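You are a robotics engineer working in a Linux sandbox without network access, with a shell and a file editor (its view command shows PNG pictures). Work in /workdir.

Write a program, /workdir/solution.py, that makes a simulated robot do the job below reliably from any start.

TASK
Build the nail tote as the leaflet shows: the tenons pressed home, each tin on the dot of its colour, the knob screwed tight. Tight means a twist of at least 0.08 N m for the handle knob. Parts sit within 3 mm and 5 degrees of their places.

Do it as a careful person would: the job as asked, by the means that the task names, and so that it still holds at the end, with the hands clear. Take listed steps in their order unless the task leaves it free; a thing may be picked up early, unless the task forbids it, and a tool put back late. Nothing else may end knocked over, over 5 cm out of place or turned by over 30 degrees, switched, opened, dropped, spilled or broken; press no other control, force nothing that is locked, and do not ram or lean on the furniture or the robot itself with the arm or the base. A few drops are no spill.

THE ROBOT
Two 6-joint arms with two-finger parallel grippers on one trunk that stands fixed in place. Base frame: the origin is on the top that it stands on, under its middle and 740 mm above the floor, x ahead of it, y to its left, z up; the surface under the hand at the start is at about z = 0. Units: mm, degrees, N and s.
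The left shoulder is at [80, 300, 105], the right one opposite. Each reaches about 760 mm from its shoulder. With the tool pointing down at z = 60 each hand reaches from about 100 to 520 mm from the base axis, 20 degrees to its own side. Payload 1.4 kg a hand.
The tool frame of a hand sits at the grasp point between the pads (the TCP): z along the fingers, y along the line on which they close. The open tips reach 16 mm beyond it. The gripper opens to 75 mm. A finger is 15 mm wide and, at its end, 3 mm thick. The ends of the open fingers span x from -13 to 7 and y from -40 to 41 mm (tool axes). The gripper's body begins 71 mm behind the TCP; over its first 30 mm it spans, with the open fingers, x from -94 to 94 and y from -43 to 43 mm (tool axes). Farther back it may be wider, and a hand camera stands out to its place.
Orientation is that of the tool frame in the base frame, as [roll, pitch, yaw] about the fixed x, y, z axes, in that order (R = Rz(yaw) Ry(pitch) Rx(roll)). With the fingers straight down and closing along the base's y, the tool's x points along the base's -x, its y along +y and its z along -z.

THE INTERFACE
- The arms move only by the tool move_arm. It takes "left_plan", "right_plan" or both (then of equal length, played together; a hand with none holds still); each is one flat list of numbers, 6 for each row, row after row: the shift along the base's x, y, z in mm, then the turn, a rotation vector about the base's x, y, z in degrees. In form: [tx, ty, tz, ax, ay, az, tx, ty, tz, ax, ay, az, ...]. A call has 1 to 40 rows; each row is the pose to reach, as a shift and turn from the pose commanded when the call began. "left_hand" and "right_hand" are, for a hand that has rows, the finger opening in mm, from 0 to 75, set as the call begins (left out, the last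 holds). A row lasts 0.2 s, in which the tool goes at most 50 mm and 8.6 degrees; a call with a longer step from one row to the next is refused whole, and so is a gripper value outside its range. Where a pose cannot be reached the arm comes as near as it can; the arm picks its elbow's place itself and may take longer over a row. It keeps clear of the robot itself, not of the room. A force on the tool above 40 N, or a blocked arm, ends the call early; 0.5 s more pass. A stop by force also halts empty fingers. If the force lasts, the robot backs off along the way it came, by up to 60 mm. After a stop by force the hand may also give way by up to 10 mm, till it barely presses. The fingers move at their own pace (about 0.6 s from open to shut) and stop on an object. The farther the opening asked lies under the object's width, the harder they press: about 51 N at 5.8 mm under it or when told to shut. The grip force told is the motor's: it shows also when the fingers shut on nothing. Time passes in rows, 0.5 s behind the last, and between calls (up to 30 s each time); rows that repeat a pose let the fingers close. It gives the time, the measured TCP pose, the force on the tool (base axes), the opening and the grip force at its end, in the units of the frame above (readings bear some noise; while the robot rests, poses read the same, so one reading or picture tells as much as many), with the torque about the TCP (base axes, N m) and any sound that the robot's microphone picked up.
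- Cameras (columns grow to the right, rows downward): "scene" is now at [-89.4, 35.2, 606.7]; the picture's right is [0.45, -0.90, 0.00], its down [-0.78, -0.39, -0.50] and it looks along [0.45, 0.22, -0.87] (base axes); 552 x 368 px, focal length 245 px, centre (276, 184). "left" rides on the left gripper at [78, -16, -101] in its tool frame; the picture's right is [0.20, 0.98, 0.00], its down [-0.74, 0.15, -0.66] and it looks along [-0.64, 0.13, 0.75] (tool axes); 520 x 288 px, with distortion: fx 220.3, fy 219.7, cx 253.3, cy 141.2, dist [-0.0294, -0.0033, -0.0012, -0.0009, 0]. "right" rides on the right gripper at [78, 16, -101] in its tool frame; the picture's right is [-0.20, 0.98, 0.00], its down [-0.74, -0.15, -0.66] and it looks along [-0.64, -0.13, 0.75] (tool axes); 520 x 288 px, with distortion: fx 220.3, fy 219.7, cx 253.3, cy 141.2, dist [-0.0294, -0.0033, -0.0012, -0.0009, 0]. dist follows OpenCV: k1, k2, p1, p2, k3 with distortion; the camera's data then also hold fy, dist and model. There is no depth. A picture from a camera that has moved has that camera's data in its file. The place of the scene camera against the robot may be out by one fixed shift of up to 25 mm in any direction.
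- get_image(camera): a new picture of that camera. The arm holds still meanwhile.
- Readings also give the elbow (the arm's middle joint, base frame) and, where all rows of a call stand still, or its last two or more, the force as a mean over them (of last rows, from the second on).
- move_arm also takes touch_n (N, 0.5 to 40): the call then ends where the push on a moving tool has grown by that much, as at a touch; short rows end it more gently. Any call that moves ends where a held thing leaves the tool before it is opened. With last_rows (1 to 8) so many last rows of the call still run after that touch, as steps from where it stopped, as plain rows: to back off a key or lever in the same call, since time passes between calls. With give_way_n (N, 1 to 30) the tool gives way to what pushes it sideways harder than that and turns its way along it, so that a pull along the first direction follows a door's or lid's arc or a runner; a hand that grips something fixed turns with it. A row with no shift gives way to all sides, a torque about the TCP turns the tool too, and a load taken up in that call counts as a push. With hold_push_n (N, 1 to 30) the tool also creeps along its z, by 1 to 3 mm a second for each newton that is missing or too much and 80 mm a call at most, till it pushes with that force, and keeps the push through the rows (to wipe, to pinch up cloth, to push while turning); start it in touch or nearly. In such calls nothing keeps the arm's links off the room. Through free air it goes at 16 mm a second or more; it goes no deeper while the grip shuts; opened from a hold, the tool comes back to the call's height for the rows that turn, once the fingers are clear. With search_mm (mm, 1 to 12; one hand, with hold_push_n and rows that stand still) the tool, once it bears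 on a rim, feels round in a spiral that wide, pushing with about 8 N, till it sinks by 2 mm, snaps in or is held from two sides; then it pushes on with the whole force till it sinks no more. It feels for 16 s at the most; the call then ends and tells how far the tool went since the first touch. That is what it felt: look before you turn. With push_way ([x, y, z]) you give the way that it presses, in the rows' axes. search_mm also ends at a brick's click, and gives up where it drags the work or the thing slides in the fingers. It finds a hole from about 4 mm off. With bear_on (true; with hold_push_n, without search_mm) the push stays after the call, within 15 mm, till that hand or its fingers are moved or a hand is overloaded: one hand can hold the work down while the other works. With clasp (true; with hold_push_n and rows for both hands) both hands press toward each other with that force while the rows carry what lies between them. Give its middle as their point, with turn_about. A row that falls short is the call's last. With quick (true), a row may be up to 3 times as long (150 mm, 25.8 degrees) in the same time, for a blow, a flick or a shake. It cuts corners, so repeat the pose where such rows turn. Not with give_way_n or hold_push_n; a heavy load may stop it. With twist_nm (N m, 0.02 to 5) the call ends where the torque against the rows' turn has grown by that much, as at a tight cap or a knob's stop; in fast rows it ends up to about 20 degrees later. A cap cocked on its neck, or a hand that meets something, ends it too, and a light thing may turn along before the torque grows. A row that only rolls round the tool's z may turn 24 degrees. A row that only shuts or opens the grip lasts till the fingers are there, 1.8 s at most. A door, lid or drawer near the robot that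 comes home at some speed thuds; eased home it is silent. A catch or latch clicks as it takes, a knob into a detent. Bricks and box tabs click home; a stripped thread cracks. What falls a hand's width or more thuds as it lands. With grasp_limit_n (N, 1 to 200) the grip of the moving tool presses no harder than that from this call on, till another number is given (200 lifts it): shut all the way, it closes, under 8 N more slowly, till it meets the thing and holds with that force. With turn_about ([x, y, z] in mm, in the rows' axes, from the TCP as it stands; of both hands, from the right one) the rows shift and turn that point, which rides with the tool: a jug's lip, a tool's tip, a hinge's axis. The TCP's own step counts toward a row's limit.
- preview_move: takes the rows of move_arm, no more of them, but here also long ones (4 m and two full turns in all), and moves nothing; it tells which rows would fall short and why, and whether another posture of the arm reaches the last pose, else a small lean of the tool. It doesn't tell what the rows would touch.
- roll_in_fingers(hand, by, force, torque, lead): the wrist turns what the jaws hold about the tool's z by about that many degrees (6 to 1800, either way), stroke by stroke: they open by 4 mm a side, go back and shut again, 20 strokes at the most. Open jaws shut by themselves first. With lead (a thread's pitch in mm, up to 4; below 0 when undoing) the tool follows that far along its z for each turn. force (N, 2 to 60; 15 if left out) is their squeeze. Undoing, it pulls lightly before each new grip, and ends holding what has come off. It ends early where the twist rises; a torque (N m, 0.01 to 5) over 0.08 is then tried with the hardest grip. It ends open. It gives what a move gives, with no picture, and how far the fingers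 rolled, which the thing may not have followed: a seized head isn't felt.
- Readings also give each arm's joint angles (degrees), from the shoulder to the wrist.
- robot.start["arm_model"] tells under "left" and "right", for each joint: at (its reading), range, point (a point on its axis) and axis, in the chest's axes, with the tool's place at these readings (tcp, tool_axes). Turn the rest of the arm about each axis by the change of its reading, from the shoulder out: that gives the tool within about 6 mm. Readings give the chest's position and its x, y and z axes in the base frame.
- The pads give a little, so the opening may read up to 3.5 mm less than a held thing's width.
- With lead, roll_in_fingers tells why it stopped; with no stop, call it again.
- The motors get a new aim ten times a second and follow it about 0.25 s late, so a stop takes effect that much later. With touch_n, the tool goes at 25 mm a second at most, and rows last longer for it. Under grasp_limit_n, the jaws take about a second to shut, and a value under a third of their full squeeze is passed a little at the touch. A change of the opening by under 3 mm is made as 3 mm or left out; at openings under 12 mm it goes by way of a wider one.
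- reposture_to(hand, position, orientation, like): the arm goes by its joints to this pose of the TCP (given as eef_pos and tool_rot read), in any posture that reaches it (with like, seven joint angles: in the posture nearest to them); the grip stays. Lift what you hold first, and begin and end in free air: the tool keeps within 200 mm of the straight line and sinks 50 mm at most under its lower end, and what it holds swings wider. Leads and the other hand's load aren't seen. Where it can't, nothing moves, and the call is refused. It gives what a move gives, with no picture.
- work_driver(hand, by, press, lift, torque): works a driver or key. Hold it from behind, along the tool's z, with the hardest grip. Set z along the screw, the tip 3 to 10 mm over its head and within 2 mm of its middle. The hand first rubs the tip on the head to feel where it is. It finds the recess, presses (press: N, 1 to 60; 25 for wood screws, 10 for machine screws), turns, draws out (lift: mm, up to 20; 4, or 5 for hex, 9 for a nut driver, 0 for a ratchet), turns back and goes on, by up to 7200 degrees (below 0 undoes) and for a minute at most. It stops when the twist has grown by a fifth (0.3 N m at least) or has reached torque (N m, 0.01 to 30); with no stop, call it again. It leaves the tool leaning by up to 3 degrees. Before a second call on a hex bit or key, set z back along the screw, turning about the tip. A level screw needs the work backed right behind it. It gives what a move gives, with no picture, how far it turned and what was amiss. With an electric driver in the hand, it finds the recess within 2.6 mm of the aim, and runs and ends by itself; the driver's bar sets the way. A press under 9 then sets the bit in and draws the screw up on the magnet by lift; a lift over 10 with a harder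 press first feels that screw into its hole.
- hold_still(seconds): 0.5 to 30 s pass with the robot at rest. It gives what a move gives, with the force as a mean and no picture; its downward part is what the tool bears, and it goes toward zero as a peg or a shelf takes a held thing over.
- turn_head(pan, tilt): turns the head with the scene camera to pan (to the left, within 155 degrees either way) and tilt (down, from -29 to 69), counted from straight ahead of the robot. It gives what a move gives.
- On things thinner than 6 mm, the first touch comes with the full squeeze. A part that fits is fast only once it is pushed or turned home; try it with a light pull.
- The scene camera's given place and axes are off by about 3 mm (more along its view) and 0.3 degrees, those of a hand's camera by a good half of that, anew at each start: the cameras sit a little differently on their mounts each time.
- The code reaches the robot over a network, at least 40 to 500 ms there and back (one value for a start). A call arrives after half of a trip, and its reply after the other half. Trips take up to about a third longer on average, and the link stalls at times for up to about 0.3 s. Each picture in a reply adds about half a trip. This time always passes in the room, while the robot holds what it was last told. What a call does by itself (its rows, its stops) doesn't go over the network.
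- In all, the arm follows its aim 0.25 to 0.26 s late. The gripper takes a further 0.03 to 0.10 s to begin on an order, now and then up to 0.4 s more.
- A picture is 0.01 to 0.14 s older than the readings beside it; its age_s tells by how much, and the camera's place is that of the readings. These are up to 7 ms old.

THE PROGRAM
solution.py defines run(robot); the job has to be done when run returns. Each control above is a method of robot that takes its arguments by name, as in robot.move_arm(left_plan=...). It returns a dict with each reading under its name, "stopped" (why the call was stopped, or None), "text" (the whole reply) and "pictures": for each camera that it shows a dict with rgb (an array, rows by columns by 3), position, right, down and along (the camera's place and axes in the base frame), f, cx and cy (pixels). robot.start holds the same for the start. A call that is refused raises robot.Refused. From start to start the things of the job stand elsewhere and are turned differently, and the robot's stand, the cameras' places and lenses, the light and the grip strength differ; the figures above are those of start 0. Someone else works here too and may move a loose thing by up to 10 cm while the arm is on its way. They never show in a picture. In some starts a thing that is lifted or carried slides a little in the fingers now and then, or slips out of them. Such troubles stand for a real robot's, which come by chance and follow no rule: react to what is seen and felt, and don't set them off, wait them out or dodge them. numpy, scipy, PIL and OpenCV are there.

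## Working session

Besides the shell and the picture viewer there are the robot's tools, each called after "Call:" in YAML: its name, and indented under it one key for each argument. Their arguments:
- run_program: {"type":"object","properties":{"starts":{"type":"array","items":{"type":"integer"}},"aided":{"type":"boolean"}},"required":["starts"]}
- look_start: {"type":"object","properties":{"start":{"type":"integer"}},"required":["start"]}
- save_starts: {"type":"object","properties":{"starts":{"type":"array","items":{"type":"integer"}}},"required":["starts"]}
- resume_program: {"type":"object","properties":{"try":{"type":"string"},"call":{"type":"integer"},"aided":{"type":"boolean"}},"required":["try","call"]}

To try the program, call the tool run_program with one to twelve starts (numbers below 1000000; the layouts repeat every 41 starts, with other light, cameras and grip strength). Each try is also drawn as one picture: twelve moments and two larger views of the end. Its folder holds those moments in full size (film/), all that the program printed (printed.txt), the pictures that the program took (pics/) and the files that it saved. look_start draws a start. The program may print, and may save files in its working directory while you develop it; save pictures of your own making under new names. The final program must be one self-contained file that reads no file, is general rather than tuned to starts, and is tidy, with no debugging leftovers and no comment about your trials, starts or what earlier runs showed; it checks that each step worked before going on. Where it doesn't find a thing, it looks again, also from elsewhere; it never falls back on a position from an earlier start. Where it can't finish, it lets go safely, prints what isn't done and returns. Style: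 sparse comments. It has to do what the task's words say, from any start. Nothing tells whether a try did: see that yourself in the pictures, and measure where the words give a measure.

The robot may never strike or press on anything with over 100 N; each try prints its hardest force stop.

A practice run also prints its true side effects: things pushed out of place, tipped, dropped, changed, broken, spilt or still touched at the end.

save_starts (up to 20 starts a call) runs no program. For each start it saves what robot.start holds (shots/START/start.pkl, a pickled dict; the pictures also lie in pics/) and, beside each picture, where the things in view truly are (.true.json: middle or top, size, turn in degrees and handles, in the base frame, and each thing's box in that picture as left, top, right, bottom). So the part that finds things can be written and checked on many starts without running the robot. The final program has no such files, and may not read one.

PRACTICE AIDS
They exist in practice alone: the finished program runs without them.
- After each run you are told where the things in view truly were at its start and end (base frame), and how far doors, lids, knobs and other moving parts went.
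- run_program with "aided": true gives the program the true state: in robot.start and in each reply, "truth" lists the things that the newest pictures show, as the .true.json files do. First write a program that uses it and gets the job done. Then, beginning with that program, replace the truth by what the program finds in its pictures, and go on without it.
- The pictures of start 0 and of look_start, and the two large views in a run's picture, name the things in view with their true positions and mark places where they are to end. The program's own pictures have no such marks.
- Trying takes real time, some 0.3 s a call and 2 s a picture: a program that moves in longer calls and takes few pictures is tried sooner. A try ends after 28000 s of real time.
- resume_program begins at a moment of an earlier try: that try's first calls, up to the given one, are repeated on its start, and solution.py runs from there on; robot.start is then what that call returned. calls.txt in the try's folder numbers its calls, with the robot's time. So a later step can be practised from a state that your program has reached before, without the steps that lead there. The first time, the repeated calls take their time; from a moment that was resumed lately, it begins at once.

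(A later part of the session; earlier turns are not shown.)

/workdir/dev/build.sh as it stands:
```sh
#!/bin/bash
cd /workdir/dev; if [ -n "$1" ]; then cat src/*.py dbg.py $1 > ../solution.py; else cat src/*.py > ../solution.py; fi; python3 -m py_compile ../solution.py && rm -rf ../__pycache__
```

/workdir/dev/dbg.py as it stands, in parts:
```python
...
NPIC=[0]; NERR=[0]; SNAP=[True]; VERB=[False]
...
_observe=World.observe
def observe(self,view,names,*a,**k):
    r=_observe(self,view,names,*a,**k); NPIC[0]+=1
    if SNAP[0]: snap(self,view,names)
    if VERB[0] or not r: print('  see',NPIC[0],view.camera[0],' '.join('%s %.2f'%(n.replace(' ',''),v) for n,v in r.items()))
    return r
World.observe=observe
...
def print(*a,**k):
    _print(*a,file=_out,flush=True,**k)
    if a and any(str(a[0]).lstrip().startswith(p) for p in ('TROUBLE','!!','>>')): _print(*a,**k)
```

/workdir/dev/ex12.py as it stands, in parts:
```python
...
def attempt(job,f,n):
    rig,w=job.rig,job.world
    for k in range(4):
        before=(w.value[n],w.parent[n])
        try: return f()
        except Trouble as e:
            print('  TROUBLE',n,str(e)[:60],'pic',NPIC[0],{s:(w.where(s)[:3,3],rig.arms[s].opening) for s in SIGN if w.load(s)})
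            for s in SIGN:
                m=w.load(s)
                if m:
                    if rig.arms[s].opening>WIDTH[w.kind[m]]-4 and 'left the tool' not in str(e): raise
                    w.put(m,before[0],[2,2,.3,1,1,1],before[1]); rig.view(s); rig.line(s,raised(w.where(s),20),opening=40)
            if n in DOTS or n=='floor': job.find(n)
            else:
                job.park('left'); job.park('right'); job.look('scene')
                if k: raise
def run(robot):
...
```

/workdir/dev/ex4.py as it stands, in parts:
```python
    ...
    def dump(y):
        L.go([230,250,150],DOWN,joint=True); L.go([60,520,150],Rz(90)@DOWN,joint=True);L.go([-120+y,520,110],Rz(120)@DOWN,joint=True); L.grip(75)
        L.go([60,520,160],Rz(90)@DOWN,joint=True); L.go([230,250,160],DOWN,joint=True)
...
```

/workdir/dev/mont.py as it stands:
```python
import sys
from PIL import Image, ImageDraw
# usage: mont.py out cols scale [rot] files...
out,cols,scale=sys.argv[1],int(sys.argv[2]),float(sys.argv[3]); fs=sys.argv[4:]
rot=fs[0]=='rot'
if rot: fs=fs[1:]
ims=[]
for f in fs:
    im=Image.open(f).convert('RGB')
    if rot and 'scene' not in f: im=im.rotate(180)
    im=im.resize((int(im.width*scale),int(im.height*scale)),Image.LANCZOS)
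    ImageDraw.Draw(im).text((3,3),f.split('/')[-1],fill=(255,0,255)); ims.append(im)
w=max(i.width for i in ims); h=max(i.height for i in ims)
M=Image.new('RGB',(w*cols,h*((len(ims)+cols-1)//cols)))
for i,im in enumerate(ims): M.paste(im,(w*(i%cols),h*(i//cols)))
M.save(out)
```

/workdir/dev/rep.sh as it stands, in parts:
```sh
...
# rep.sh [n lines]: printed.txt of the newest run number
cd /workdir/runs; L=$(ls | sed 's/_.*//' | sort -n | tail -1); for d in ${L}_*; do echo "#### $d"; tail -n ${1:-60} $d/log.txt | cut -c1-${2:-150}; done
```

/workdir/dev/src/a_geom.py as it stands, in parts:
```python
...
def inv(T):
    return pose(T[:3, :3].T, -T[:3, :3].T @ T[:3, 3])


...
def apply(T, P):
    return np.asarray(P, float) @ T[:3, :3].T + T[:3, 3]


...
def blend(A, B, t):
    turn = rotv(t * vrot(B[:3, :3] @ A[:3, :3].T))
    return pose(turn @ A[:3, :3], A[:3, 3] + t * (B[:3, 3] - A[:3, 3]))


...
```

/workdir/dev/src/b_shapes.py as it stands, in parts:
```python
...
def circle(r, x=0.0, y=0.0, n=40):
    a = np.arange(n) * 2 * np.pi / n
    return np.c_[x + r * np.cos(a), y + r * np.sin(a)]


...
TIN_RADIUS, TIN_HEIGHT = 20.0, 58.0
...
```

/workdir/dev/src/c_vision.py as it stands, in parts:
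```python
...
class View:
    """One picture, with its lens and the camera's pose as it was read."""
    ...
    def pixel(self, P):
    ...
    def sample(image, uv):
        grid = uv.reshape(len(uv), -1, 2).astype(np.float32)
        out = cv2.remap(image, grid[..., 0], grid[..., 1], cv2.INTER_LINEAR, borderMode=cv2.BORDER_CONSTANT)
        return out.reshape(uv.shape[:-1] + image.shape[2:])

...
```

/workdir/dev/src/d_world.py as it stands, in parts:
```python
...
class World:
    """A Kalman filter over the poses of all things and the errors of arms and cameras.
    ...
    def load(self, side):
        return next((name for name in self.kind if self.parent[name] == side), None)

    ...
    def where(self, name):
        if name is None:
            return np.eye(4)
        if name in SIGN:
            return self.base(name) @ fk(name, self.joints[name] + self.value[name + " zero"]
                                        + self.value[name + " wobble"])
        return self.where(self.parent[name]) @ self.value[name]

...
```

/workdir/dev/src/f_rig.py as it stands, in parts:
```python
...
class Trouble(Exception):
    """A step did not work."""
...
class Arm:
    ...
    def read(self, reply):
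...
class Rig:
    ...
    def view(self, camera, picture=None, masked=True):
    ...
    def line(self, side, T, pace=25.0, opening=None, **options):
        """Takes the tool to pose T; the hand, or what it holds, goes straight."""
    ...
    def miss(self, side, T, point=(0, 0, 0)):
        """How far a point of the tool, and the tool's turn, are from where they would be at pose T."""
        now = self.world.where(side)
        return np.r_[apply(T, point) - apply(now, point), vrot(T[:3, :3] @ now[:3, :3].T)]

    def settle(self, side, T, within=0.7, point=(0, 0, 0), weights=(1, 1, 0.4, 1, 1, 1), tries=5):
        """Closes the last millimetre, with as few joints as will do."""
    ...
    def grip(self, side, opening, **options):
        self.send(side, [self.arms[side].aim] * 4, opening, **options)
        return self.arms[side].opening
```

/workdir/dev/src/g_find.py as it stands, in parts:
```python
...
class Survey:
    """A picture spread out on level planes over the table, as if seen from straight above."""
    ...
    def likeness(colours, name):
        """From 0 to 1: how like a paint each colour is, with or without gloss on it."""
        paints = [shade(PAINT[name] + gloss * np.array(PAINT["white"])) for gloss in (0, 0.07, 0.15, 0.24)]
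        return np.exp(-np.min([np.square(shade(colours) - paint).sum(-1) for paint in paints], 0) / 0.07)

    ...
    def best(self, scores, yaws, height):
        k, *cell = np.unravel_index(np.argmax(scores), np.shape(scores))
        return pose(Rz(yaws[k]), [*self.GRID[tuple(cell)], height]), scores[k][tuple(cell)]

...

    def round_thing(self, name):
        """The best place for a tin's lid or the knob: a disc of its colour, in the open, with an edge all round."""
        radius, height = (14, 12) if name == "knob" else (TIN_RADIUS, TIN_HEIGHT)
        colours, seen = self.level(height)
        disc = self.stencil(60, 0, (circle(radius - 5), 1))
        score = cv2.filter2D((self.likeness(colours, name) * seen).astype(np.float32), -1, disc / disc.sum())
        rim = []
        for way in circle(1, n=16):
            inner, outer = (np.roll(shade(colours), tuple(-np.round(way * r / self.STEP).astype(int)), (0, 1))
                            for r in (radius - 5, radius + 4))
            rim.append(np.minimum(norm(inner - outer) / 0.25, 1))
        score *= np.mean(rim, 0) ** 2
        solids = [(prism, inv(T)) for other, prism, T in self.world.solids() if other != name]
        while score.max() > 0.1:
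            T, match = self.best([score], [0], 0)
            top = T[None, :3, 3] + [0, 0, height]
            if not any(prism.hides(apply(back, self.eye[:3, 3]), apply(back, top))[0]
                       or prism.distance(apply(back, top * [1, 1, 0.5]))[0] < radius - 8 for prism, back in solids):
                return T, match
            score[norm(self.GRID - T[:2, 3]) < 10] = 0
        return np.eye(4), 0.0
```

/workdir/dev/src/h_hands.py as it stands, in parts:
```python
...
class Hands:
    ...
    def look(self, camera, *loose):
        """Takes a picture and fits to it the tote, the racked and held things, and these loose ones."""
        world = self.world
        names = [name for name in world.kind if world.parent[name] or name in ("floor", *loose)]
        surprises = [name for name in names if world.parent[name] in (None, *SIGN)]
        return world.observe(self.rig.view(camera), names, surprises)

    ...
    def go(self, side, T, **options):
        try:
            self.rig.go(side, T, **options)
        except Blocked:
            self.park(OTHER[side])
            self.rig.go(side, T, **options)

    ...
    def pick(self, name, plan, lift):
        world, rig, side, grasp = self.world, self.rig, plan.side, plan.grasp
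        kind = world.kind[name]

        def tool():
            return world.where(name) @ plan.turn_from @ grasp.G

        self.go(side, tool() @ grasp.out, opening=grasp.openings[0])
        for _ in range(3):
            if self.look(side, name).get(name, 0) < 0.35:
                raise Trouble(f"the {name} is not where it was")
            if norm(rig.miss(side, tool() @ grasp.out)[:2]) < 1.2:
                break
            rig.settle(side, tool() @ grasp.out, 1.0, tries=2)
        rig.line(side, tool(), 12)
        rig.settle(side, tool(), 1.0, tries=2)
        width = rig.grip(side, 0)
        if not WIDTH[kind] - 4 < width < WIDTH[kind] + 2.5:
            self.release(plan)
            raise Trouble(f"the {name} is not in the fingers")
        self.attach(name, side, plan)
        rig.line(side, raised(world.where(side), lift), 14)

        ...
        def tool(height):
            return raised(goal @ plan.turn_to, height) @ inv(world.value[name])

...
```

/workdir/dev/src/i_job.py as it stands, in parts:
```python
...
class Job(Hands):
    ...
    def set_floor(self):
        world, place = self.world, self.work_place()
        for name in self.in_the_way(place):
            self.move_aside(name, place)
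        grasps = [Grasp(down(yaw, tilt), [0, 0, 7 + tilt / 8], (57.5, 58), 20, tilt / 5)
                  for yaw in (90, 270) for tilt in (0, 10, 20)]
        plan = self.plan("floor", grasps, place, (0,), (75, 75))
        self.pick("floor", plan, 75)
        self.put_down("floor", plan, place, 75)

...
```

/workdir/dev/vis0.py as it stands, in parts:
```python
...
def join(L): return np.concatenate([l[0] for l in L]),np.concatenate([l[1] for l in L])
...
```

Call:
run_program:
  starts: [4,9,15,20]

```text
start 4: the program crashed; ended at 101 s after 47 calls; force stops 0; side effects: none; picture: runs/017_start4/film.png
truly, at the start (base frame, mm): tote floor middle [213.0, 55.0, 7.0], turned -17.0 degrees; long divider middle [435.0, 40.0, 24.0], turned -90.0 degrees; tote side middle [475.0, 40.0, 24.0], turned -90.0 degrees; tote side middle [515.0, 40.0, 24.0], turned -90.0 degrees; red nail tin middle [384.0, 156.0, 29.0], turned 2.0 degrees; yellow nail tin middle [404.0, -141.0, 29.0], turned -38.0 degrees; blue nail tin middle [537.0, -195.0, 29.0], turned -147.0 degrees; white nail tin middle [231.0, -214.0, 29.0], turned -125.0 degrees; black nail tin middle [441.0, -213.0, 29.0], turned -58.0 degrees; orange nail tin middle [306.0, -213.0, 29.0], turned -165.0 degrees; handle rod middle [459.0, 290.0, 22.0], turned 0.0 degrees; cross divider middle [310.0, 247.0, 30.0], turned -90.0 degrees; cross divider middle [310.0, 289.0, 30.0], turned -90.0 degrees; tote end middle [310.0, 331.0, 87.0], turned -90.0 degrees; tote end middle [310.0, 373.0, 87.0], turned -90.0 degrees; handle knob middle [233.0, -95.0, 11.0], turned 145.0 degrees
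truly, at the end (base frame, mm): tote floor middle [245.0, 72.0, 7.0], turned -90.0 degrees; long divider middle [435.0, 40.0, 24.0], turned -90.0 degrees; tote side middle [475.0, 40.0, 24.0], turned -90.0 degrees; tote side middle [515.0, 40.0, 24.0], turned -90.0 degrees; red nail tin middle [384.0, 156.0, 29.0], turned 2.0 degrees; yellow nail tin middle [404.0, -141.0, 29.0], turned -38.0 degrees; blue nail tin middle [537.0, -195.0, 29.0], turned -147.0 degrees; white nail tin middle [231.0, -214.0, 29.0], turned -125.0 degrees; black nail tin middle [441.0, -213.0, 29.0], turned -58.0 degrees; orange nail tin middle [306.0, -213.0, 29.0], turned -165.0 degrees; handle rod middle [459.0, 290.0, 22.0], turned 0.0 degrees; cross divider middle [310.0, 247.0, 30.0], turned -90.0 degrees; cross divider middle [310.0, 289.0, 30.0], turned -90.0 degrees; tote end middle [310.0, 331.0, 87.0], turned -90.0 degrees; tote end middle [310.0, 373.0, 87.0], turned -90.0 degrees; handle knob middle [233.0, -95.0, 11.0], turned 145.0 degrees
  TROUBLE cross 1 the cross 1 is not where it was pic 27 {}
  TROUBLE cross 1 the cross 1 is not where it was pic 30 {}
Traceback (most recent call last):
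  File "solution.py", line 1612, in run
    attempt(job,lambda:job.fit_panel(n),n)
    ~~~~~~~^^^^^^^^^^^^^^^^^^^^^^^^^^^^^^^
  File "solution.py", line 1594, in attempt
    try: return f()
                ~^^
  File "solution.py", line 1612, in <lambda>
    attempt(job,lambda:job.fit_panel(n),n)
                       ~~~~~~~~~~~~~^^^
  File "solution.py", line 1430, in fit_panel
    self.pick(name, plan, 30)
    ~~~~~~~~~^^^^^^^^^^^^^^^^
  File "solution.py", line 1270, in pick
    raise Trouble(f"the {name} is not where it was")
<run_path>.Trouble: the cross 1 is not where it was

start 9: the program crashed; ended at 380 s after 237 calls; force stops 3, the hardest at 40 N; side effects: none; picture: runs/017_start9/film.png
truly, at the start (base frame, mm): tote floor middle [255.0, 212.0, 7.0], turned 176.0 degrees; long divider middle [435.0, 140.0, 24.0], turned -90.0 degrees; tote side middle [475.0, 140.0, 24.0], turned -90.0 degrees; tote side middle [515.0, 140.0, 24.0], turned -90.0 degrees; red nail tin middle [322.0, 13.0, 29.0], turned -73.0 degrees; yellow nail tin middle [212.0, 55.0, 29.0], turned -165.0 degrees; blue nail tin middle [121.0, 58.0, 29.0], turned -111.0 degrees; white nail tin middle [490.0, -157.0, 29.0], turned 117.0 degrees; black nail tin middle [374.0, -199.0, 29.0], turned -70.0 degrees; orange nail tin middle [363.0, -95.0, 29.0], turned -61.0 degrees; handle rod middle [459.0, 390.0, 22.0], turned 0.0 degrees; cross divider middle [310.0, 347.0, 30.0], turned -90.0 degrees; cross divider middle [310.0, 389.0, 30.0], turned -90.0 degrees; tote end middle [310.0, 431.0, 87.0], turned -90.0 degrees; tote end middle [310.0, 473.0, 87.0], turned -90.0 degrees; handle knob middle [412.0, 13.0, 11.0], turned 34.0 degrees
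truly, at the end (base frame, mm): tote floor middle [298.0, 212.0, 7.0], turned 176.0 degrees; long divider middle [435.0, 140.0, 24.0], turned -90.0 degrees; tote side middle [475.0, 140.0, 24.0], turned -90.0 degrees; tote side middle [515.0, 140.0, 24.0], turned -90.0 degrees; red nail tin middle [213.0, -150.0, 29.0], turned -178.0 degrees; yellow nail tin middle [294.0, -168.0, 29.0], turned -120.0 degrees; blue nail tin middle [121.0, 58.0, 29.0], turned -111.0 degrees; white nail tin middle [490.0, -157.0, 29.0], turned 117.0 degrees; black nail tin middle [374.0, -199.0, 29.0], turned -70.0 degrees; orange nail tin middle [363.0, -95.0, 29.0], turned -61.0 degrees; handle rod middle [459.0, 390.0, 22.0], turned 0.0 degrees; cross divider middle [328.0, 210.0, 28.0], turned 175.0 degrees; cross divider middle [267.0, 215.0, 28.0], turned 175.0 degrees; tote end middle [202.0, 220.0, 85.0], turned 176.0 degrees; tote end middle [310.0, 473.0, 87.0], turned -90.0 degrees; handle knob middle [412.0, 13.0, 11.0], turned 34.0 degrees
eft hand): the force on the tool passed its limit at 40 N (the readings are from after the stop); the commanded pose is now the measured one ['stops so far: 2, the hardest at 40 N', 'stopped in row 1 (left hand): the force on the tool passed its limit at 40 N (the readings are from after the stop); the commanded pose is now the measured one']
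  TROUBLE floor stopped in row 1 (left hand): the force on the tool passed i pic 40 {}
  !! t=198 stopped in row 1 (left hand): the force on the tool passed its limit at 40 N (the readings are from after the stop); the commanded pose is now the measured one ['stops so far: 3, the hardest at 40 N', 'stopped in row 1 (left hand): the force on the tool passed its limit at 40 N (the readings are from after the stop); the commanded pose is now the measured one']
  TROUBLE floor stopped in row 1 (left hand): the force on the tool passed i pic 44 {}
  TROUBLE end 2 the right arm cannot stand there pic 72 {}
  TROUBLE end 2 the right arm cannot stand there pic 73 {}
Traceback (most recent call last):
  File "solution.py", line 1209, in go
    self.rig.go(side, T, **options)
    ~~~~~~~~~~~^^^^^^^^^^^^^^^^^^^^
  File "solution.py", line 947, in go
    raise Blocked(f"the {side} arm cannot stand there")
<run_path>.Blocked: the right arm cannot stand there

During handling of the above exception, another exception occurred:

Traceback (most recent call last):
  File "solution.py", line 1612, in run
    attempt(job,lambda:job.fit_panel(n),n)
    ~~~~~~~^^^^^^^^^^^^^^^^^^^^^^^^^^^^^^^
  File "solution.py", line 1594, in attempt
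    try: return f()
                ~^^
  File "solution.py", line 1612, in <lambda>
    attempt(job,lambda:job.fit_panel(n),n)
                       ~~~~~~~~~~~~~^^^
  File "solution.py", line 1430, in fit_panel
    self.pick(name, plan, 30)
    ~~~~~~~~~^^^^^^^^^^^^^^^^
  File "solution.py", line 1267, in pick
    self.go(side, tool() @ grasp.out, opening=grasp.openings[0])
    ~~~~~~~^^^^^^^^^^^^^^^^^^^^^^^^^^^^^^^^^^^^^^^^^^^^^^^^^^^^^
  File "solution.py", line 1212, in go
    self.rig.go(side, T, **options)
    ~~~~~~~~~~~^^^^^^^^^^^^^^^^^^^^
  File "solution.py", line 947, in go
    raise Blocked(f"the {side} arm cannot stand there")
<run_path>.Blocked: the right arm cannot stand there

start 15: the program crashed; ended at 351 s after 221 calls; force stops 4, the hardest at 40 N; side effects: none; picture: runs/017_start15/film.png
truly, at the start (base frame, mm): tote floor middle [250.0, 284.0, 7.0], turned 0.0 degrees; long divider middle [435.0, 240.0, 24.0], turned -90.0 degrees; tote side middle [475.0, 240.0, 24.0], turned -90.0 degrees; tote side middle [515.0, 240.0, 24.0], turned -90.0 degrees; red nail tin middle [316.0, 128.0, 29.0], turned -157.0 degrees; yellow nail tin middle [452.0, 45.0, 29.0], turned 73.0 degrees; blue nail tin middle [378.0, -95.0, 29.0], turned -174.0 degrees; white nail tin middle [74.0, 66.0, 29.0], turned 57.0 degrees; black nail tin middle [237.0, 120.0, 29.0], turned 49.0 degrees; orange nail tin middle [292.0, 31.0, 29.0], turned -64.0 degrees; handle rod middle [459.0, 490.0, 22.0], turned 0.0 degrees; cross divider middle [310.0, 447.0, 30.0], turned -90.0 degrees; cross divider middle [310.0, 489.0, 30.0], turned -90.0 degrees; tote end middle [310.0, 531.0, 87.0], turned -90.0 degrees; tote end middle [310.0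, 573.0, 87.0], turned -90.0 degrees; handle knob middle [11.0, 190.0, 11.0], turned -61.0 degrees
truly, at the end (base frame, mm): tote floor middle [279.0, 267.0, 7.0], turned 0.0 degrees; long divider middle [435.0, 240.0, 24.0], turned -90.0 degrees; tote side middle [475.0, 240.0, 24.0], turned -90.0 degrees; tote side middle [515.0, 240.0, 24.0], turned -90.0 degrees; red nail tin middle [161.0, -233.0, 29.0], turned 141.0 degrees; yellow nail tin middle [452.0, 45.0, 29.0], turned 73.0 degrees; blue nail tin middle [378.0, -95.0, 29.0], turned -174.0 degrees; white nail tin middle [74.0, 66.0, 29.0], turned 57.0 degrees; black nail tin middle [204.0, -150.0, 29.0], turned 138.0 degrees; orange nail tin middle [302.0, -172.0, 29.0], turned 177.0 degrees; handle rod middle [459.0, 490.0, 22.0], turned 0.0 degrees; cross divider middle [248.0, 267.0, 28.0], turned 180.0 degrees; cross divider middle [310.0, 266.0, 28.0], turned 180.0 degrees; tote end middle [310.0, 531.0, 87.0], turned -90.0 degrees; tote end middle [310.0, 573.0, 87.0], turned -90.0 degrees; handle knob middle [11.0, 190.0, 11.0], turned -61.0 degrees
1 (left hand): the force on the tool passed its limit at 40 N (the readings are from after the stop); the commanded pose is now the measured one ['stops so far: 3, the hardest at 40 N', 'stopped in row 1 (left hand): the force on the tool passed its limit at 40 N (the readings are from after the stop); the commanded pose is now the measured one']
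  TROUBLE floor stopped in row 1 (left hand): the force on the tool passed i pic 42 {}
  !! t=204 stopped in row 1 (left hand): the force on the tool passed its limit at 40 N (the readings are from after the stop); the commanded pose is now the measured one ['stops so far: 4, the hardest at 40 N', 'stopped in row 1 (left hand): the force on the tool passed its limit at 40 N (the readings are from after the stop); the commanded pose is now the measured one']
  TROUBLE floor stopped in row 1 (left hand): the force on the tool passed i pic 46 {}
  TROUBLE end 1 the left arm cannot stand there pic 68 {}
  TROUBLE end 1 the left arm cannot stand there pic 69 {}
Traceback (most recent call last):
  File "solution.py", line 1209, in go
    self.rig.go(side, T, **options)
    ~~~~~~~~~~~^^^^^^^^^^^^^^^^^^^^
  File "solution.py", line 947, in go
    raise Blocked(f"the {side} arm cannot stand there")
<run_path>.Blocked: the left arm cannot stand there

During handling of the above exception, another exception occurred:

Traceback (most recent call last):
  File "solution.py", line 1612, in run
    attempt(job,lambda:job.fit_panel(n),n)
    ~~~~~~~^^^^^^^^^^^^^^^^^^^^^^^^^^^^^^^
  File "solution.py", line 1594, in attempt
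    try: return f()
                ~^^
  File "solution.py", line 1612, in <lambda>
    attempt(job,lambda:job.fit_panel(n),n)
                       ~~~~~~~~~~~~~^^^
  File "solution.py", line 1430, in fit_panel
    self.pick(name, plan, 30)
    ~~~~~~~~~^^^^^^^^^^^^^^^^
  File "solution.py", line 1267, in pick
    self.go(side, tool() @ grasp.out, opening=grasp.openings[0])
    ~~~~~~~^^^^^^^^^^^^^^^^^^^^^^^^^^^^^^^^^^^^^^^^^^^^^^^^^^^^^
  File "solution.py", line 1212, in go
    self.rig.go(side, T, **options)
    ~~~~~~~~~~~^^^^^^^^^^^^^^^^^^^^
  File "solution.py", line 947, in go
    raise Blocked(f"the {side} arm cannot stand there")
<run_path>.Blocked: the left arm cannot stand there

start 20: the program crashed; ended at 412 s after 243 calls; force stops 0; side effects: nt side1 is still touched; picture: runs/017_start20/film.png
truly, at the start (base frame, mm): tote floor middle [262.0, 134.0, 7.0], turned -94.0 degrees; long divider middle [385.0, 90.0, 24.0], turned -90.0 degrees; tote side middle [425.0, 90.0, 24.0], turned -90.0 degrees; tote side middle [465.0, 90.0, 24.0], turned -90.0 degrees; red nail tin middle [194.0, -40.0, 29.0], turned -111.0 degrees; yellow nail tin middle [591.0, -152.0, 29.0], turned 14.0 degrees; blue nail tin middle [317.0, -49.0, 29.0], turned 176.0 degrees; white nail tin middle [413.0, -151.0, 29.0], turned 137.0 degrees; black nail tin middle [55.0, 111.0, 29.0], turned 6.0 degrees; orange nail tin middle [4.0, -119.0, 29.0], turned 71.0 degrees; handle rod middle [409.0, 340.0, 22.0], turned 0.0 degrees; cross divider middle [260.0, 297.0, 30.0], turned -90.0 degrees; cross divider middle [260.0, 339.0, 30.0], turned -90.0 degrees; tote end middle [260.0, 381.0, 87.0], turned -90.0 degrees; tote end middle [260.0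, 423.0, 87.0], turned -90.0 degrees; handle knob middle [215.0, -217.0, 11.0], turned -105.0 degrees
truly, at the end (base frame, mm): tote floor middle [267.0, 144.0, 7.0], turned -95.0 degrees; long divider middle [267.0, 144.0, 34.0], turned -95.0 degrees; tote side middle [322.0, 140.0, 94.0], turned 85.0 degrees; tote side middle [465.0, 90.0, 24.0], turned -90.0 degrees; red nail tin middle [194.0, -40.0, 29.0], turned -111.0 degrees; yellow nail tin middle [591.0, -152.0, 29.0], turned 14.0 degrees; blue nail tin middle [317.0, -49.0, 29.0], turned 176.0 degrees; white nail tin middle [413.0, -151.0, 29.0], turned 137.0 degrees; black nail tin middle [55.0, 111.0, 29.0], turned 6.0 degrees; orange nail tin middle [4.0, -119.0, 29.0], turned 71.0 degrees; handle rod middle [409.0, 340.0, 22.0], turned 0.0 degrees; cross divider middle [270.0, 175.0, 28.0], turned -95.0 degrees; cross divider middle [264.0, 113.0, 28.0], turned -96.0 degrees; tote end middle [258.0, 48.0, 85.0], turned -95.0 degrees; tote end middle [276.0, 240.0, 85.0], turned -95.0 degrees; handle knob middle [215.0, -217.0, 11.0], turned -105.0 degrees
  TROUBLE floor the red is not where it was pic 23 {}
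  TROUBLE floor the red is not where it was pic 25 {}
  TROUBLE floor the red is not where it was pic 27 {}
  TROUBLE floor the red is not where it was pic 29 {}
  !! t=411  ['right hand : row 10 (row 10: the arm would meet the other arm; short by 9.0 mm and 2.0 degrees)']
  TROUBLE side 1 the right arm fell short pic 78 {'left': (array([316.1, 123.9, 109.9]), 7.4)}
Traceback (most recent call last):
  File "solution.py", line 1612, in run
    attempt(job,lambda:job.fit_panel(n),n)
    ~~~~~~~^^^^^^^^^^^^^^^^^^^^^^^^^^^^^^^
  File "solution.py", line 1594, in attempt
    try: return f()
                ~^^
  File "solution.py", line 1612, in <lambda>
    attempt(job,lambda:job.fit_panel(n),n)
                       ~~~~~~~~~~~~~^^^
  File "solution.py", line 1433, in fit_panel
    self.watch(OTHER[side], keys, (75 if mouth < 20 else 45) * SIGN[side])
    ~~~~~~~~~~^^^^^^^^^^^^^^^^^^^^^^^^^^^^^^^^^^^^^^^^^^^^^^^^^^^^^^^^^^^^
  File "solution.py", line 1235, in watch
    self.rig.go(side, best[1], 75)
    ~~~~~~~~~~~^^^^^^^^^^^^^^^^^^^
  File "solution.py", line 955, in go
    self.follow(side, [self.reading_for(side, room.base @ fk(side, q)) for q in timed], opening)
    ~~~~~~~~~~~^^^^^^^^^^^^^^^^^^^^^^^^^^^^^^^^^^^^^^^^^^^^^^^^^^^^^^^^^^^^^^^^^^^^^^^^^^^^^^^^^
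  File "solution.py", line 920, in follow
    reply = self.send(side, arm.lead(path), opening, **options)
  File "solution.py", line 897, in send
    raise Blocked(f"the {side} arm fell short")
<run_path>.Blocked: the right arm fell short
```

```bash
cd /workdir/runs; for s in 4 9 20; do echo "## $s"; head -14 017_start$s/log.txt | cut -c1-170; done; cd /workdir/dev; python3 mont.py /tmp/a.png 3 0.5 ../runs/017_start4/o010_s.jpg ../runs/017_start4/o027_l.jpg ../runs/017_start20/o023_?.jpg ../runs/017_start9/o03[5-9]_?.jpg ../runs/017_start9/o040_?.jpg; ls ../runs/017_start9/o0[34]*
```

```text
## 4
floor [216.9  64.4  14.   -0.    0.1 -16.6] -> [250.  80.  14.   0.   0. -90.] []
== cross 1 pic 26 t 73.2
  TROUBLE cross 1 the cross 1 is not where it was pic 27 {}
  TROUBLE cross 1 the cross 1 is not where it was pic 30 {}
## 9
  see 19 l 
  see 20 l 
floor [244.  200.9  14.   -0.    0.1 176.1] -> [250.  70.  14.   0.   0. -90.] ['red', 'yellow']
  TROUBLE floor the floor is not in the fingers pic 33 {}
  !! t=147 stopped in row 1 (left hand): the force on the tool passed its limit at 40 N (the readings are from after the stop); the commanded pose is now the measured one
  TROUBLE floor stopped in row 1 (left hand): the force on the tool passed i pic 36 {}
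  !! t=172 stopped in row 1 (left hand): the force on the tool passed its limit at 40 N (the readings are from after the stop); the commanded pose is now the measured one
  TROUBLE floor stopped in row 1 (left hand): the force on the tool passed i pic 40 {}
  !! t=198 stopped in row 1 (left hand): the force on the tool passed its limit at 40 N (the readings are from after the stop); the commanded pose is now the measured one
  TROUBLE floor stopped in row 1 (left hand): the force on the tool passed i pic 44 {}
== cross 1 pic 45 t 205.3
  tenon (1, 1, 1) [ 0.2  0.8  6.4  4.1 11.  10.7] [ 3.9 -0.3  2.4  0.   0.6 -0.9]
  press cross 1 12 True
== cross 2 pic 54 t 262.2
## 20
floor [256.6 129.1  14.   -0.    0.  -94.6] -> [250.  70.  14.   0.   0. -90.] ['red', 'blue']
  TROUBLE floor the red is not where it was pic 23 {}
  TROUBLE floor the red is not where it was pic 25 {}
  TROUBLE floor the red is not where it was pic 27 {}
  TROUBLE floor the red is not where it was pic 29 {}
== cross 1 pic 30 t 102.0
  tenon (1, -1, 1) [ 0.3  3.1  5.7  3.3 10.2 10.3] [ 4.6 -2.7  1.9 -0.5 -0.9 -0.4]
  press cross 1 17 True
== cross 2 pic 39 t 164.6
  tenon (1, 1, 1) [ 1.5  4.9  3.   2.8 11.8 11.5] [0.2 3.4 1.2 0.5 0.1 0.1]
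  press cross 2 17 True
== end 1 pic 48 t 226.0
  tenon (1, 1, 1) [1.7 4.6 3.2 3.7 1.4 2.4] [15.3  3.7  9.5  0.  -2.4  0.6]
  tenon (-1, 1, 1) [ 4.5  5.3  6.   6.4 10.2 10.5] [-3.9  6.6  1.2  0.8  0.5 -0.2]
../runs/017_start9/o030_r.jpg
../runs/017_start9/o031_l.jpg
../runs/017_start9/o032_l.jpg
../runs/017_start9/o033_l.jpg
../runs/017_start9/o034_s.jpg
../runs/017_start9/o035_l.jpg
../runs/017_start9/o036_l.jpg
../runs/017_start9/o037_s.jpg
../runs/017_start9/o038_l.jpg
../runs/017_start9/o039_l.jpg
../runs/017_start9/o040_l.jpg
../runs/017_start9/o041_s.jpg
../runs/017_start9/o042_l.jpg
../runs/017_start9/o043_l.jpg
../runs/017_start9/o044_l.jpg
../runs/017_start9/o045_s.jpg
../runs/017_start9/o046_l.jpg
../runs/017_start9/o047_l.jpg
../runs/017_start9/o048_l.jpg
../runs/017_start9/o049_r.jpg
```

View /tmp/a.png

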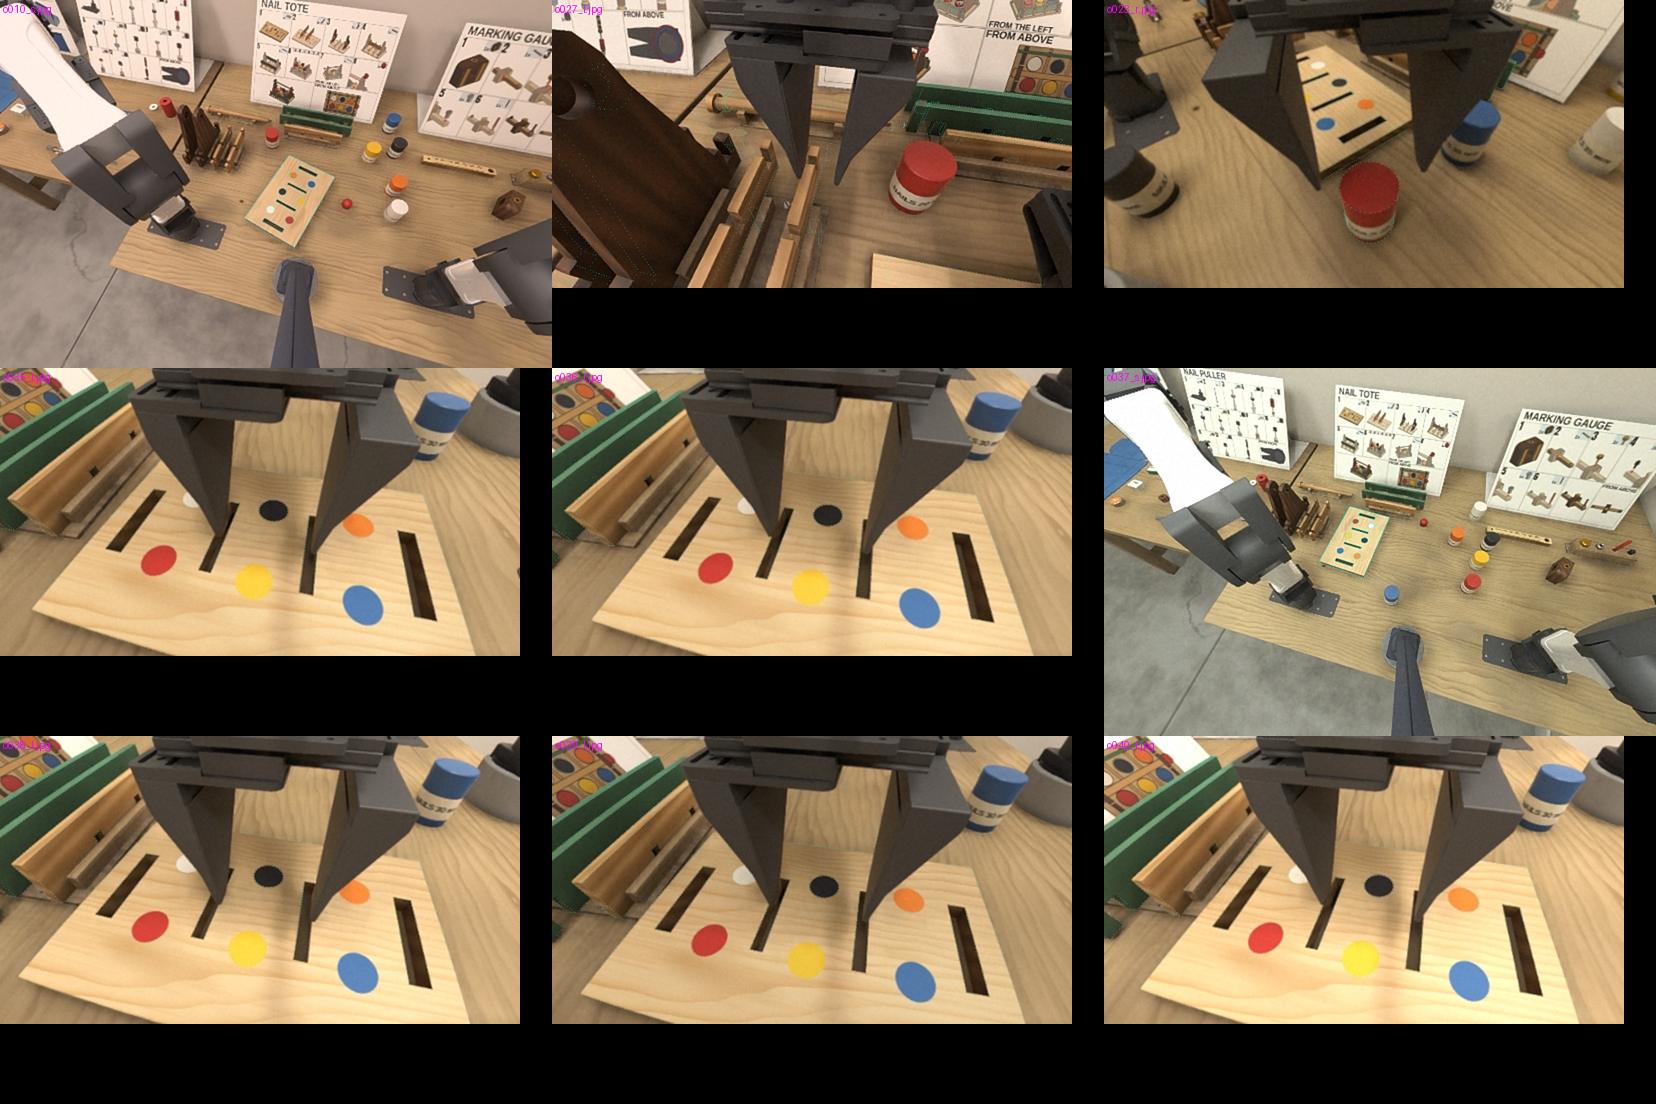

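```bash
cd /workdir/dev; df -h /workdir | tail -1; du -sh ../runs; python3 - <<'E'
import cv2,numpy as np
ims=[]
for f in ['../runs/017_start4/o004_s.jpg','../runs/017_start4/o011_s.jpg','../runs/017_start20/o011_s.jpg','../runs/017_start9/o011_s.jpg']:
    im=cv2.imread(f)[150:400,300:750]; ims.append(cv2.resize(im,None,fx=1.7,fy=1.7,interpolation=cv2.INTER_CUBIC))
cv2.imwrite('/tmp/a.png',np.vstack([np.hstack(ims[:2]),np.hstack(ims[2:])]))
E
```

```text
/dev/vda        252G  1.9G   80G   3% /
422M	../runs
```

View /tmp/a.png

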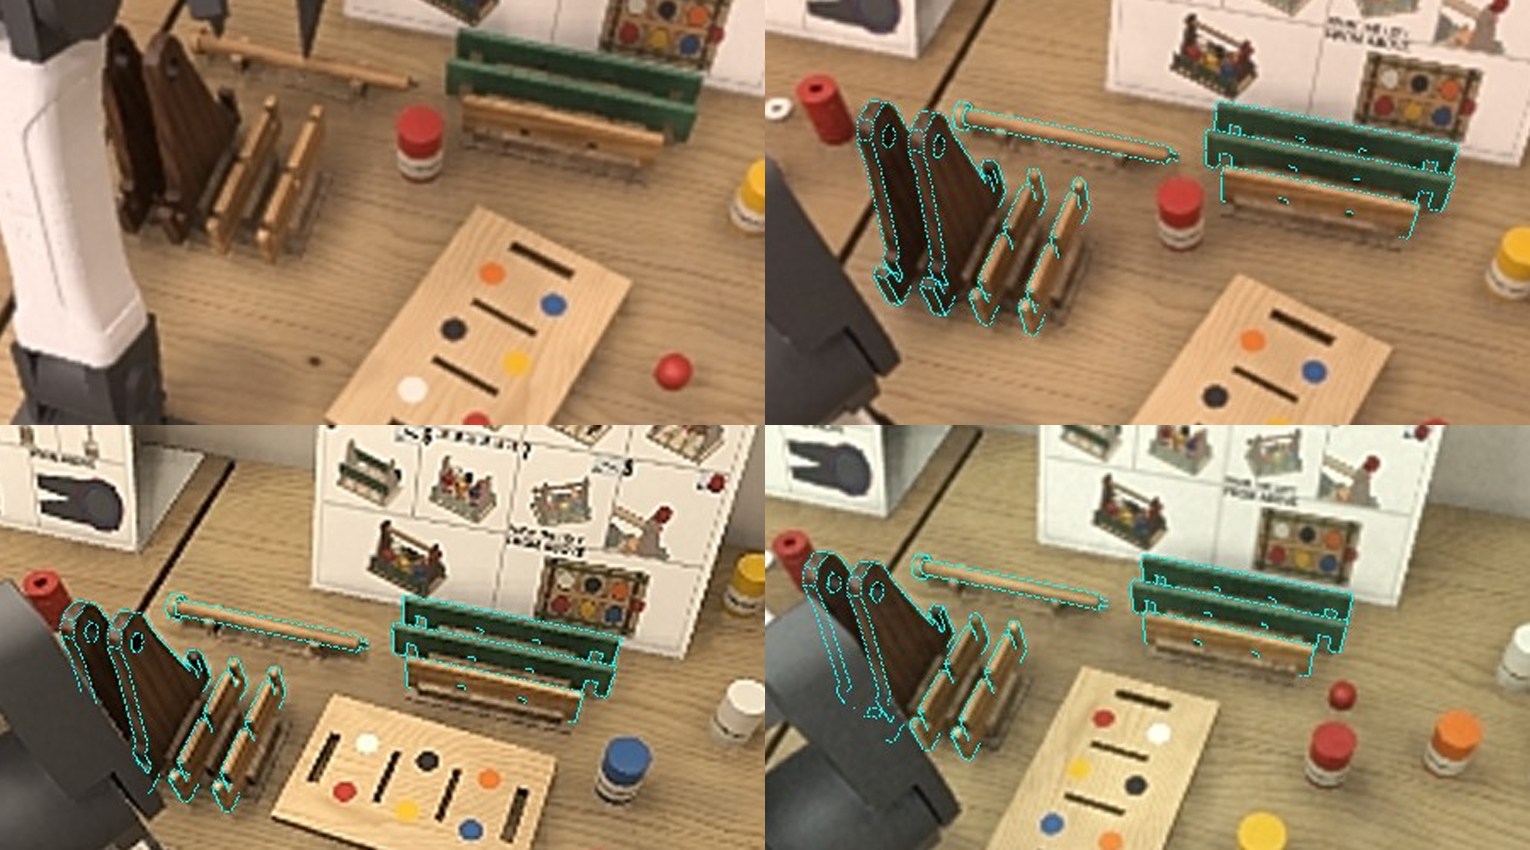

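```bash
cd /workdir/dev; python3 - <<'E'
s=open('dbg.py').read()
s=s.replace('''    r=_observe(self,view,names,*a,**k); NPIC[0]+=1
''','''    NPIC[0]+=1
    pickle.dump((self.__dict__,{n:v for n,v in view.__dict__.items() if n not in ('image','slopes','rgb','free')},cv2.imencode('.png',np.dstack([view.rgb,view.free]))[1],list(names),a),open('s%03d.pkl'%NPIC[0],'wb'))
    r=_observe(self,view,names,*a,**k); print('  see',NPIC[0],view.camera[0],' '.join('%s %.2f'%(n.replace(' ',''),v) for n,v in r.items()))
''')
s=s.replace("    if VERB[0] or not r: print('  see',NPIC[0],view.camera[0],' '.join('%s %.2f'%(n.replace(' ',''),v) for n,v in r.items()))\n","")
s+='''
import traceback
def guarded(f):
    def run(robot):
        try: f(robot)
        except Exception as e:
            print(traceback.format_exc()); _print('CRASH',repr(e)[:100],[ (t.name,t.lineno) for t in traceback.extract_tb(e.__traceback__)][-4:])
    return run
'''
s=s.replace("if a and any(str(a[0]).lstrip().startswith(p) for p in ('TROUBLE','!!','>>')): _print(*a,**k)","if a and any(str(a[0]).lstrip().startswith(p) for p in ('TROUBLE','!!','>>')): _print(' '.join(map(str,a))[:130])")
open('dbg.py','w').write(s)
s=open('lib.py').read()
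s+='''
def replay(run,k):
    d,vd,png,names,a=pickle.load(open(glob.glob(f'/workdir/runs/{run}*/s%03d.pkl'%k)[0],'rb'))
    w=World(); w.__dict__.update(d); im=cv2.imdecode(png,-1); T=vd['read']
    v=View(vd['camera'],dict(rgb=im[...,:3],right=T[:3,0],down=T[:3,1],along=T[:3,2],position=T[:3,3],f=vd['focal'][0],fy=vd['focal'][1],cx=vd['centre'][0]+.5,cy=vd['centre'][1]+.5,dist=vd['lens']))
    v.free=np.ascontiguousarray(im[...,3]); return w,v,names,a
'''
open('lib.py','w').write(s)
E
sed -i 's#tail -n ${1:-60} $d/log.txt#grep -v "^  see" $d/log.txt | tail -n ${1:-60}#' rep.sh; cat rep.sh; python3 mont.py /tmp/a.png 3 0.5 ../runs/017_start4/o019_?.jpg ../runs/017_start4/o02[0-6]_?.jpg
```

```text
#!/bin/bash
# rep.sh [n lines]: printed.txt of the newest run number
cd /workdir/runs; L=$(ls | sed 's/_.*//' | sort -n | tail -1); for d in ${L}_*; do echo "#### $d"; grep -v "^  see" $d/log.txt | tail -n ${1:-60} | cut -c1-${2:-150}; done
```

View /tmp/a.png

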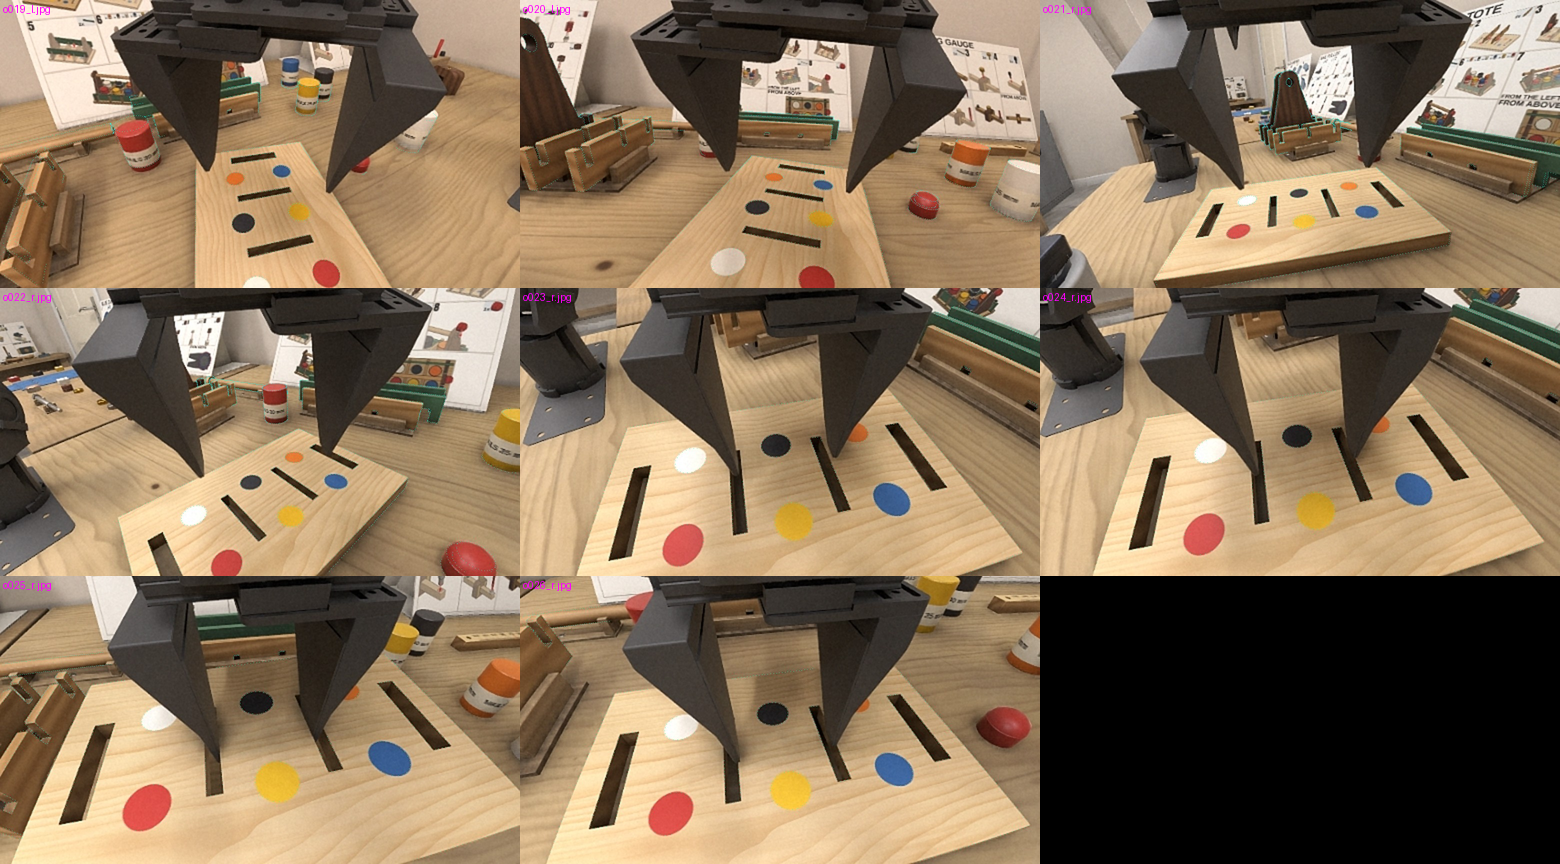

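```bash
cd /workdir/dev; cat > sub.py <<'E'
def sub(f,a,b):
    import glob
    p=glob.glob('/workdir/dev/src/'+f+'*')[0]; s=open(p).read(); assert s.count(a)==1,(f,a,s.count(a)); open(p,'w').write(s.replace(a,b))
def cut(f,a,b,new):
    "replace from the start of a up to (not including) b"
    import glob
    p=glob.glob('/workdir/dev/src/'+f+'*')[0]; s=open(p).read(); assert s.count(a)==1,(f,a,s.count(a)); i=s.index(a); j=s.index(b,i+len(a)) if b else len(s); open(p,'w').write(s[:i]+new+s[j:])
E
python3 - <<'E'
from sub import *
cut('h_','''        self.go(side, tool() @ grasp.out, opening=grasp.openings[0])''','''        width = rig.grip(side, 0)''','''        self.go(side, tool() @ grasp.out, opening=grasp.openings[0])
        for _ in range(4):
            self.look(side, name)
            if kind in ("tin", "knob") and not Survey(world, self.view).shows(name):
                raise Trouble(f"the {name} is not where it was")
            rig.settle(side, tool() @ grasp.out, 2.0, tries=2)
            near = blend(tool(), tool() @ grasp.out, 0.7)
            rig.line(side, near, 8)
            self.look(side, name)
            rig.settle(side, blend(tool(), tool() @ grasp.out, 0.7), 1.0, (0, 0, 16), (1, 1, 0.2, 0.5, 0.5, 0.5), 3)
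            a = rig.miss(side, tool(), (0, 0, 16))
            rig.line(side, tool(), 8)
            print("  pick", name, side, a, rig.miss(side, tool(), (0, 0, 16)))
            if rig.miss(side, tool())[2] > -4:
                break
            rig.line(side, tool() @ grasp.out, 10)
        else:
            raise Trouble(f"the fingers do not get round the {name}")
        rig.settle(side, tool(), 1.5, (0, 0, 16), (1, 1, 1, 0.3, 0.3, 0.3), 2)
''')
sub('h_','''        return world.observe(self.rig.view(camera), names, surprises)''','''        self.view = self.rig.view(camera)
        return world.observe(self.view, names, surprises)''')
sub('h_','''        self.rig.go(side, best[1], 75)
''','''        try:
            self.rig.go(side, best[1], 75)
        except Blocked:
            pass
''')
sub('i_','(57.5, 58)','(59, 59)')
sub('g_','''    def round_thing(self, name):''','''    def shows(self, name):
        """Whether the top of a tin or of the knob has its colour where it is thought to be."""
        radius, height = (9, 16) if name == "knob" else (15, TIN_HEIGHT)
        top = np.c_[np.r_[circle(radius, n=12), circle(radius / 2, n=6)], np.full(18, height)]
        uv = self.view.pixel(apply(inv(self.eye) @ self.world.where(name), top))
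        uv = uv[self.view.sample(self.view.free, uv) > 0]
        if len(uv): print("  shows", name, len(uv), self.likeness((self.view.sample(self.view.rgb, uv) + 8.0) / self.bare, name).mean().round(2))
        return len(uv) < 4 or self.likeness((self.view.sample(self.view.rgb, uv) + 8.0) / self.bare, name).mean() > 0.2

    def round_thing(self, name):''')
E
sed -i 's/^def run(robot):/@guarded\ndef run(robot):/' ex12.py; sed -i 's/                if k: raise/                if k: raise\n    raise Trouble("gave up")/' ex12.py; ./build.sh ex12.py
```

```text
(no output)
```

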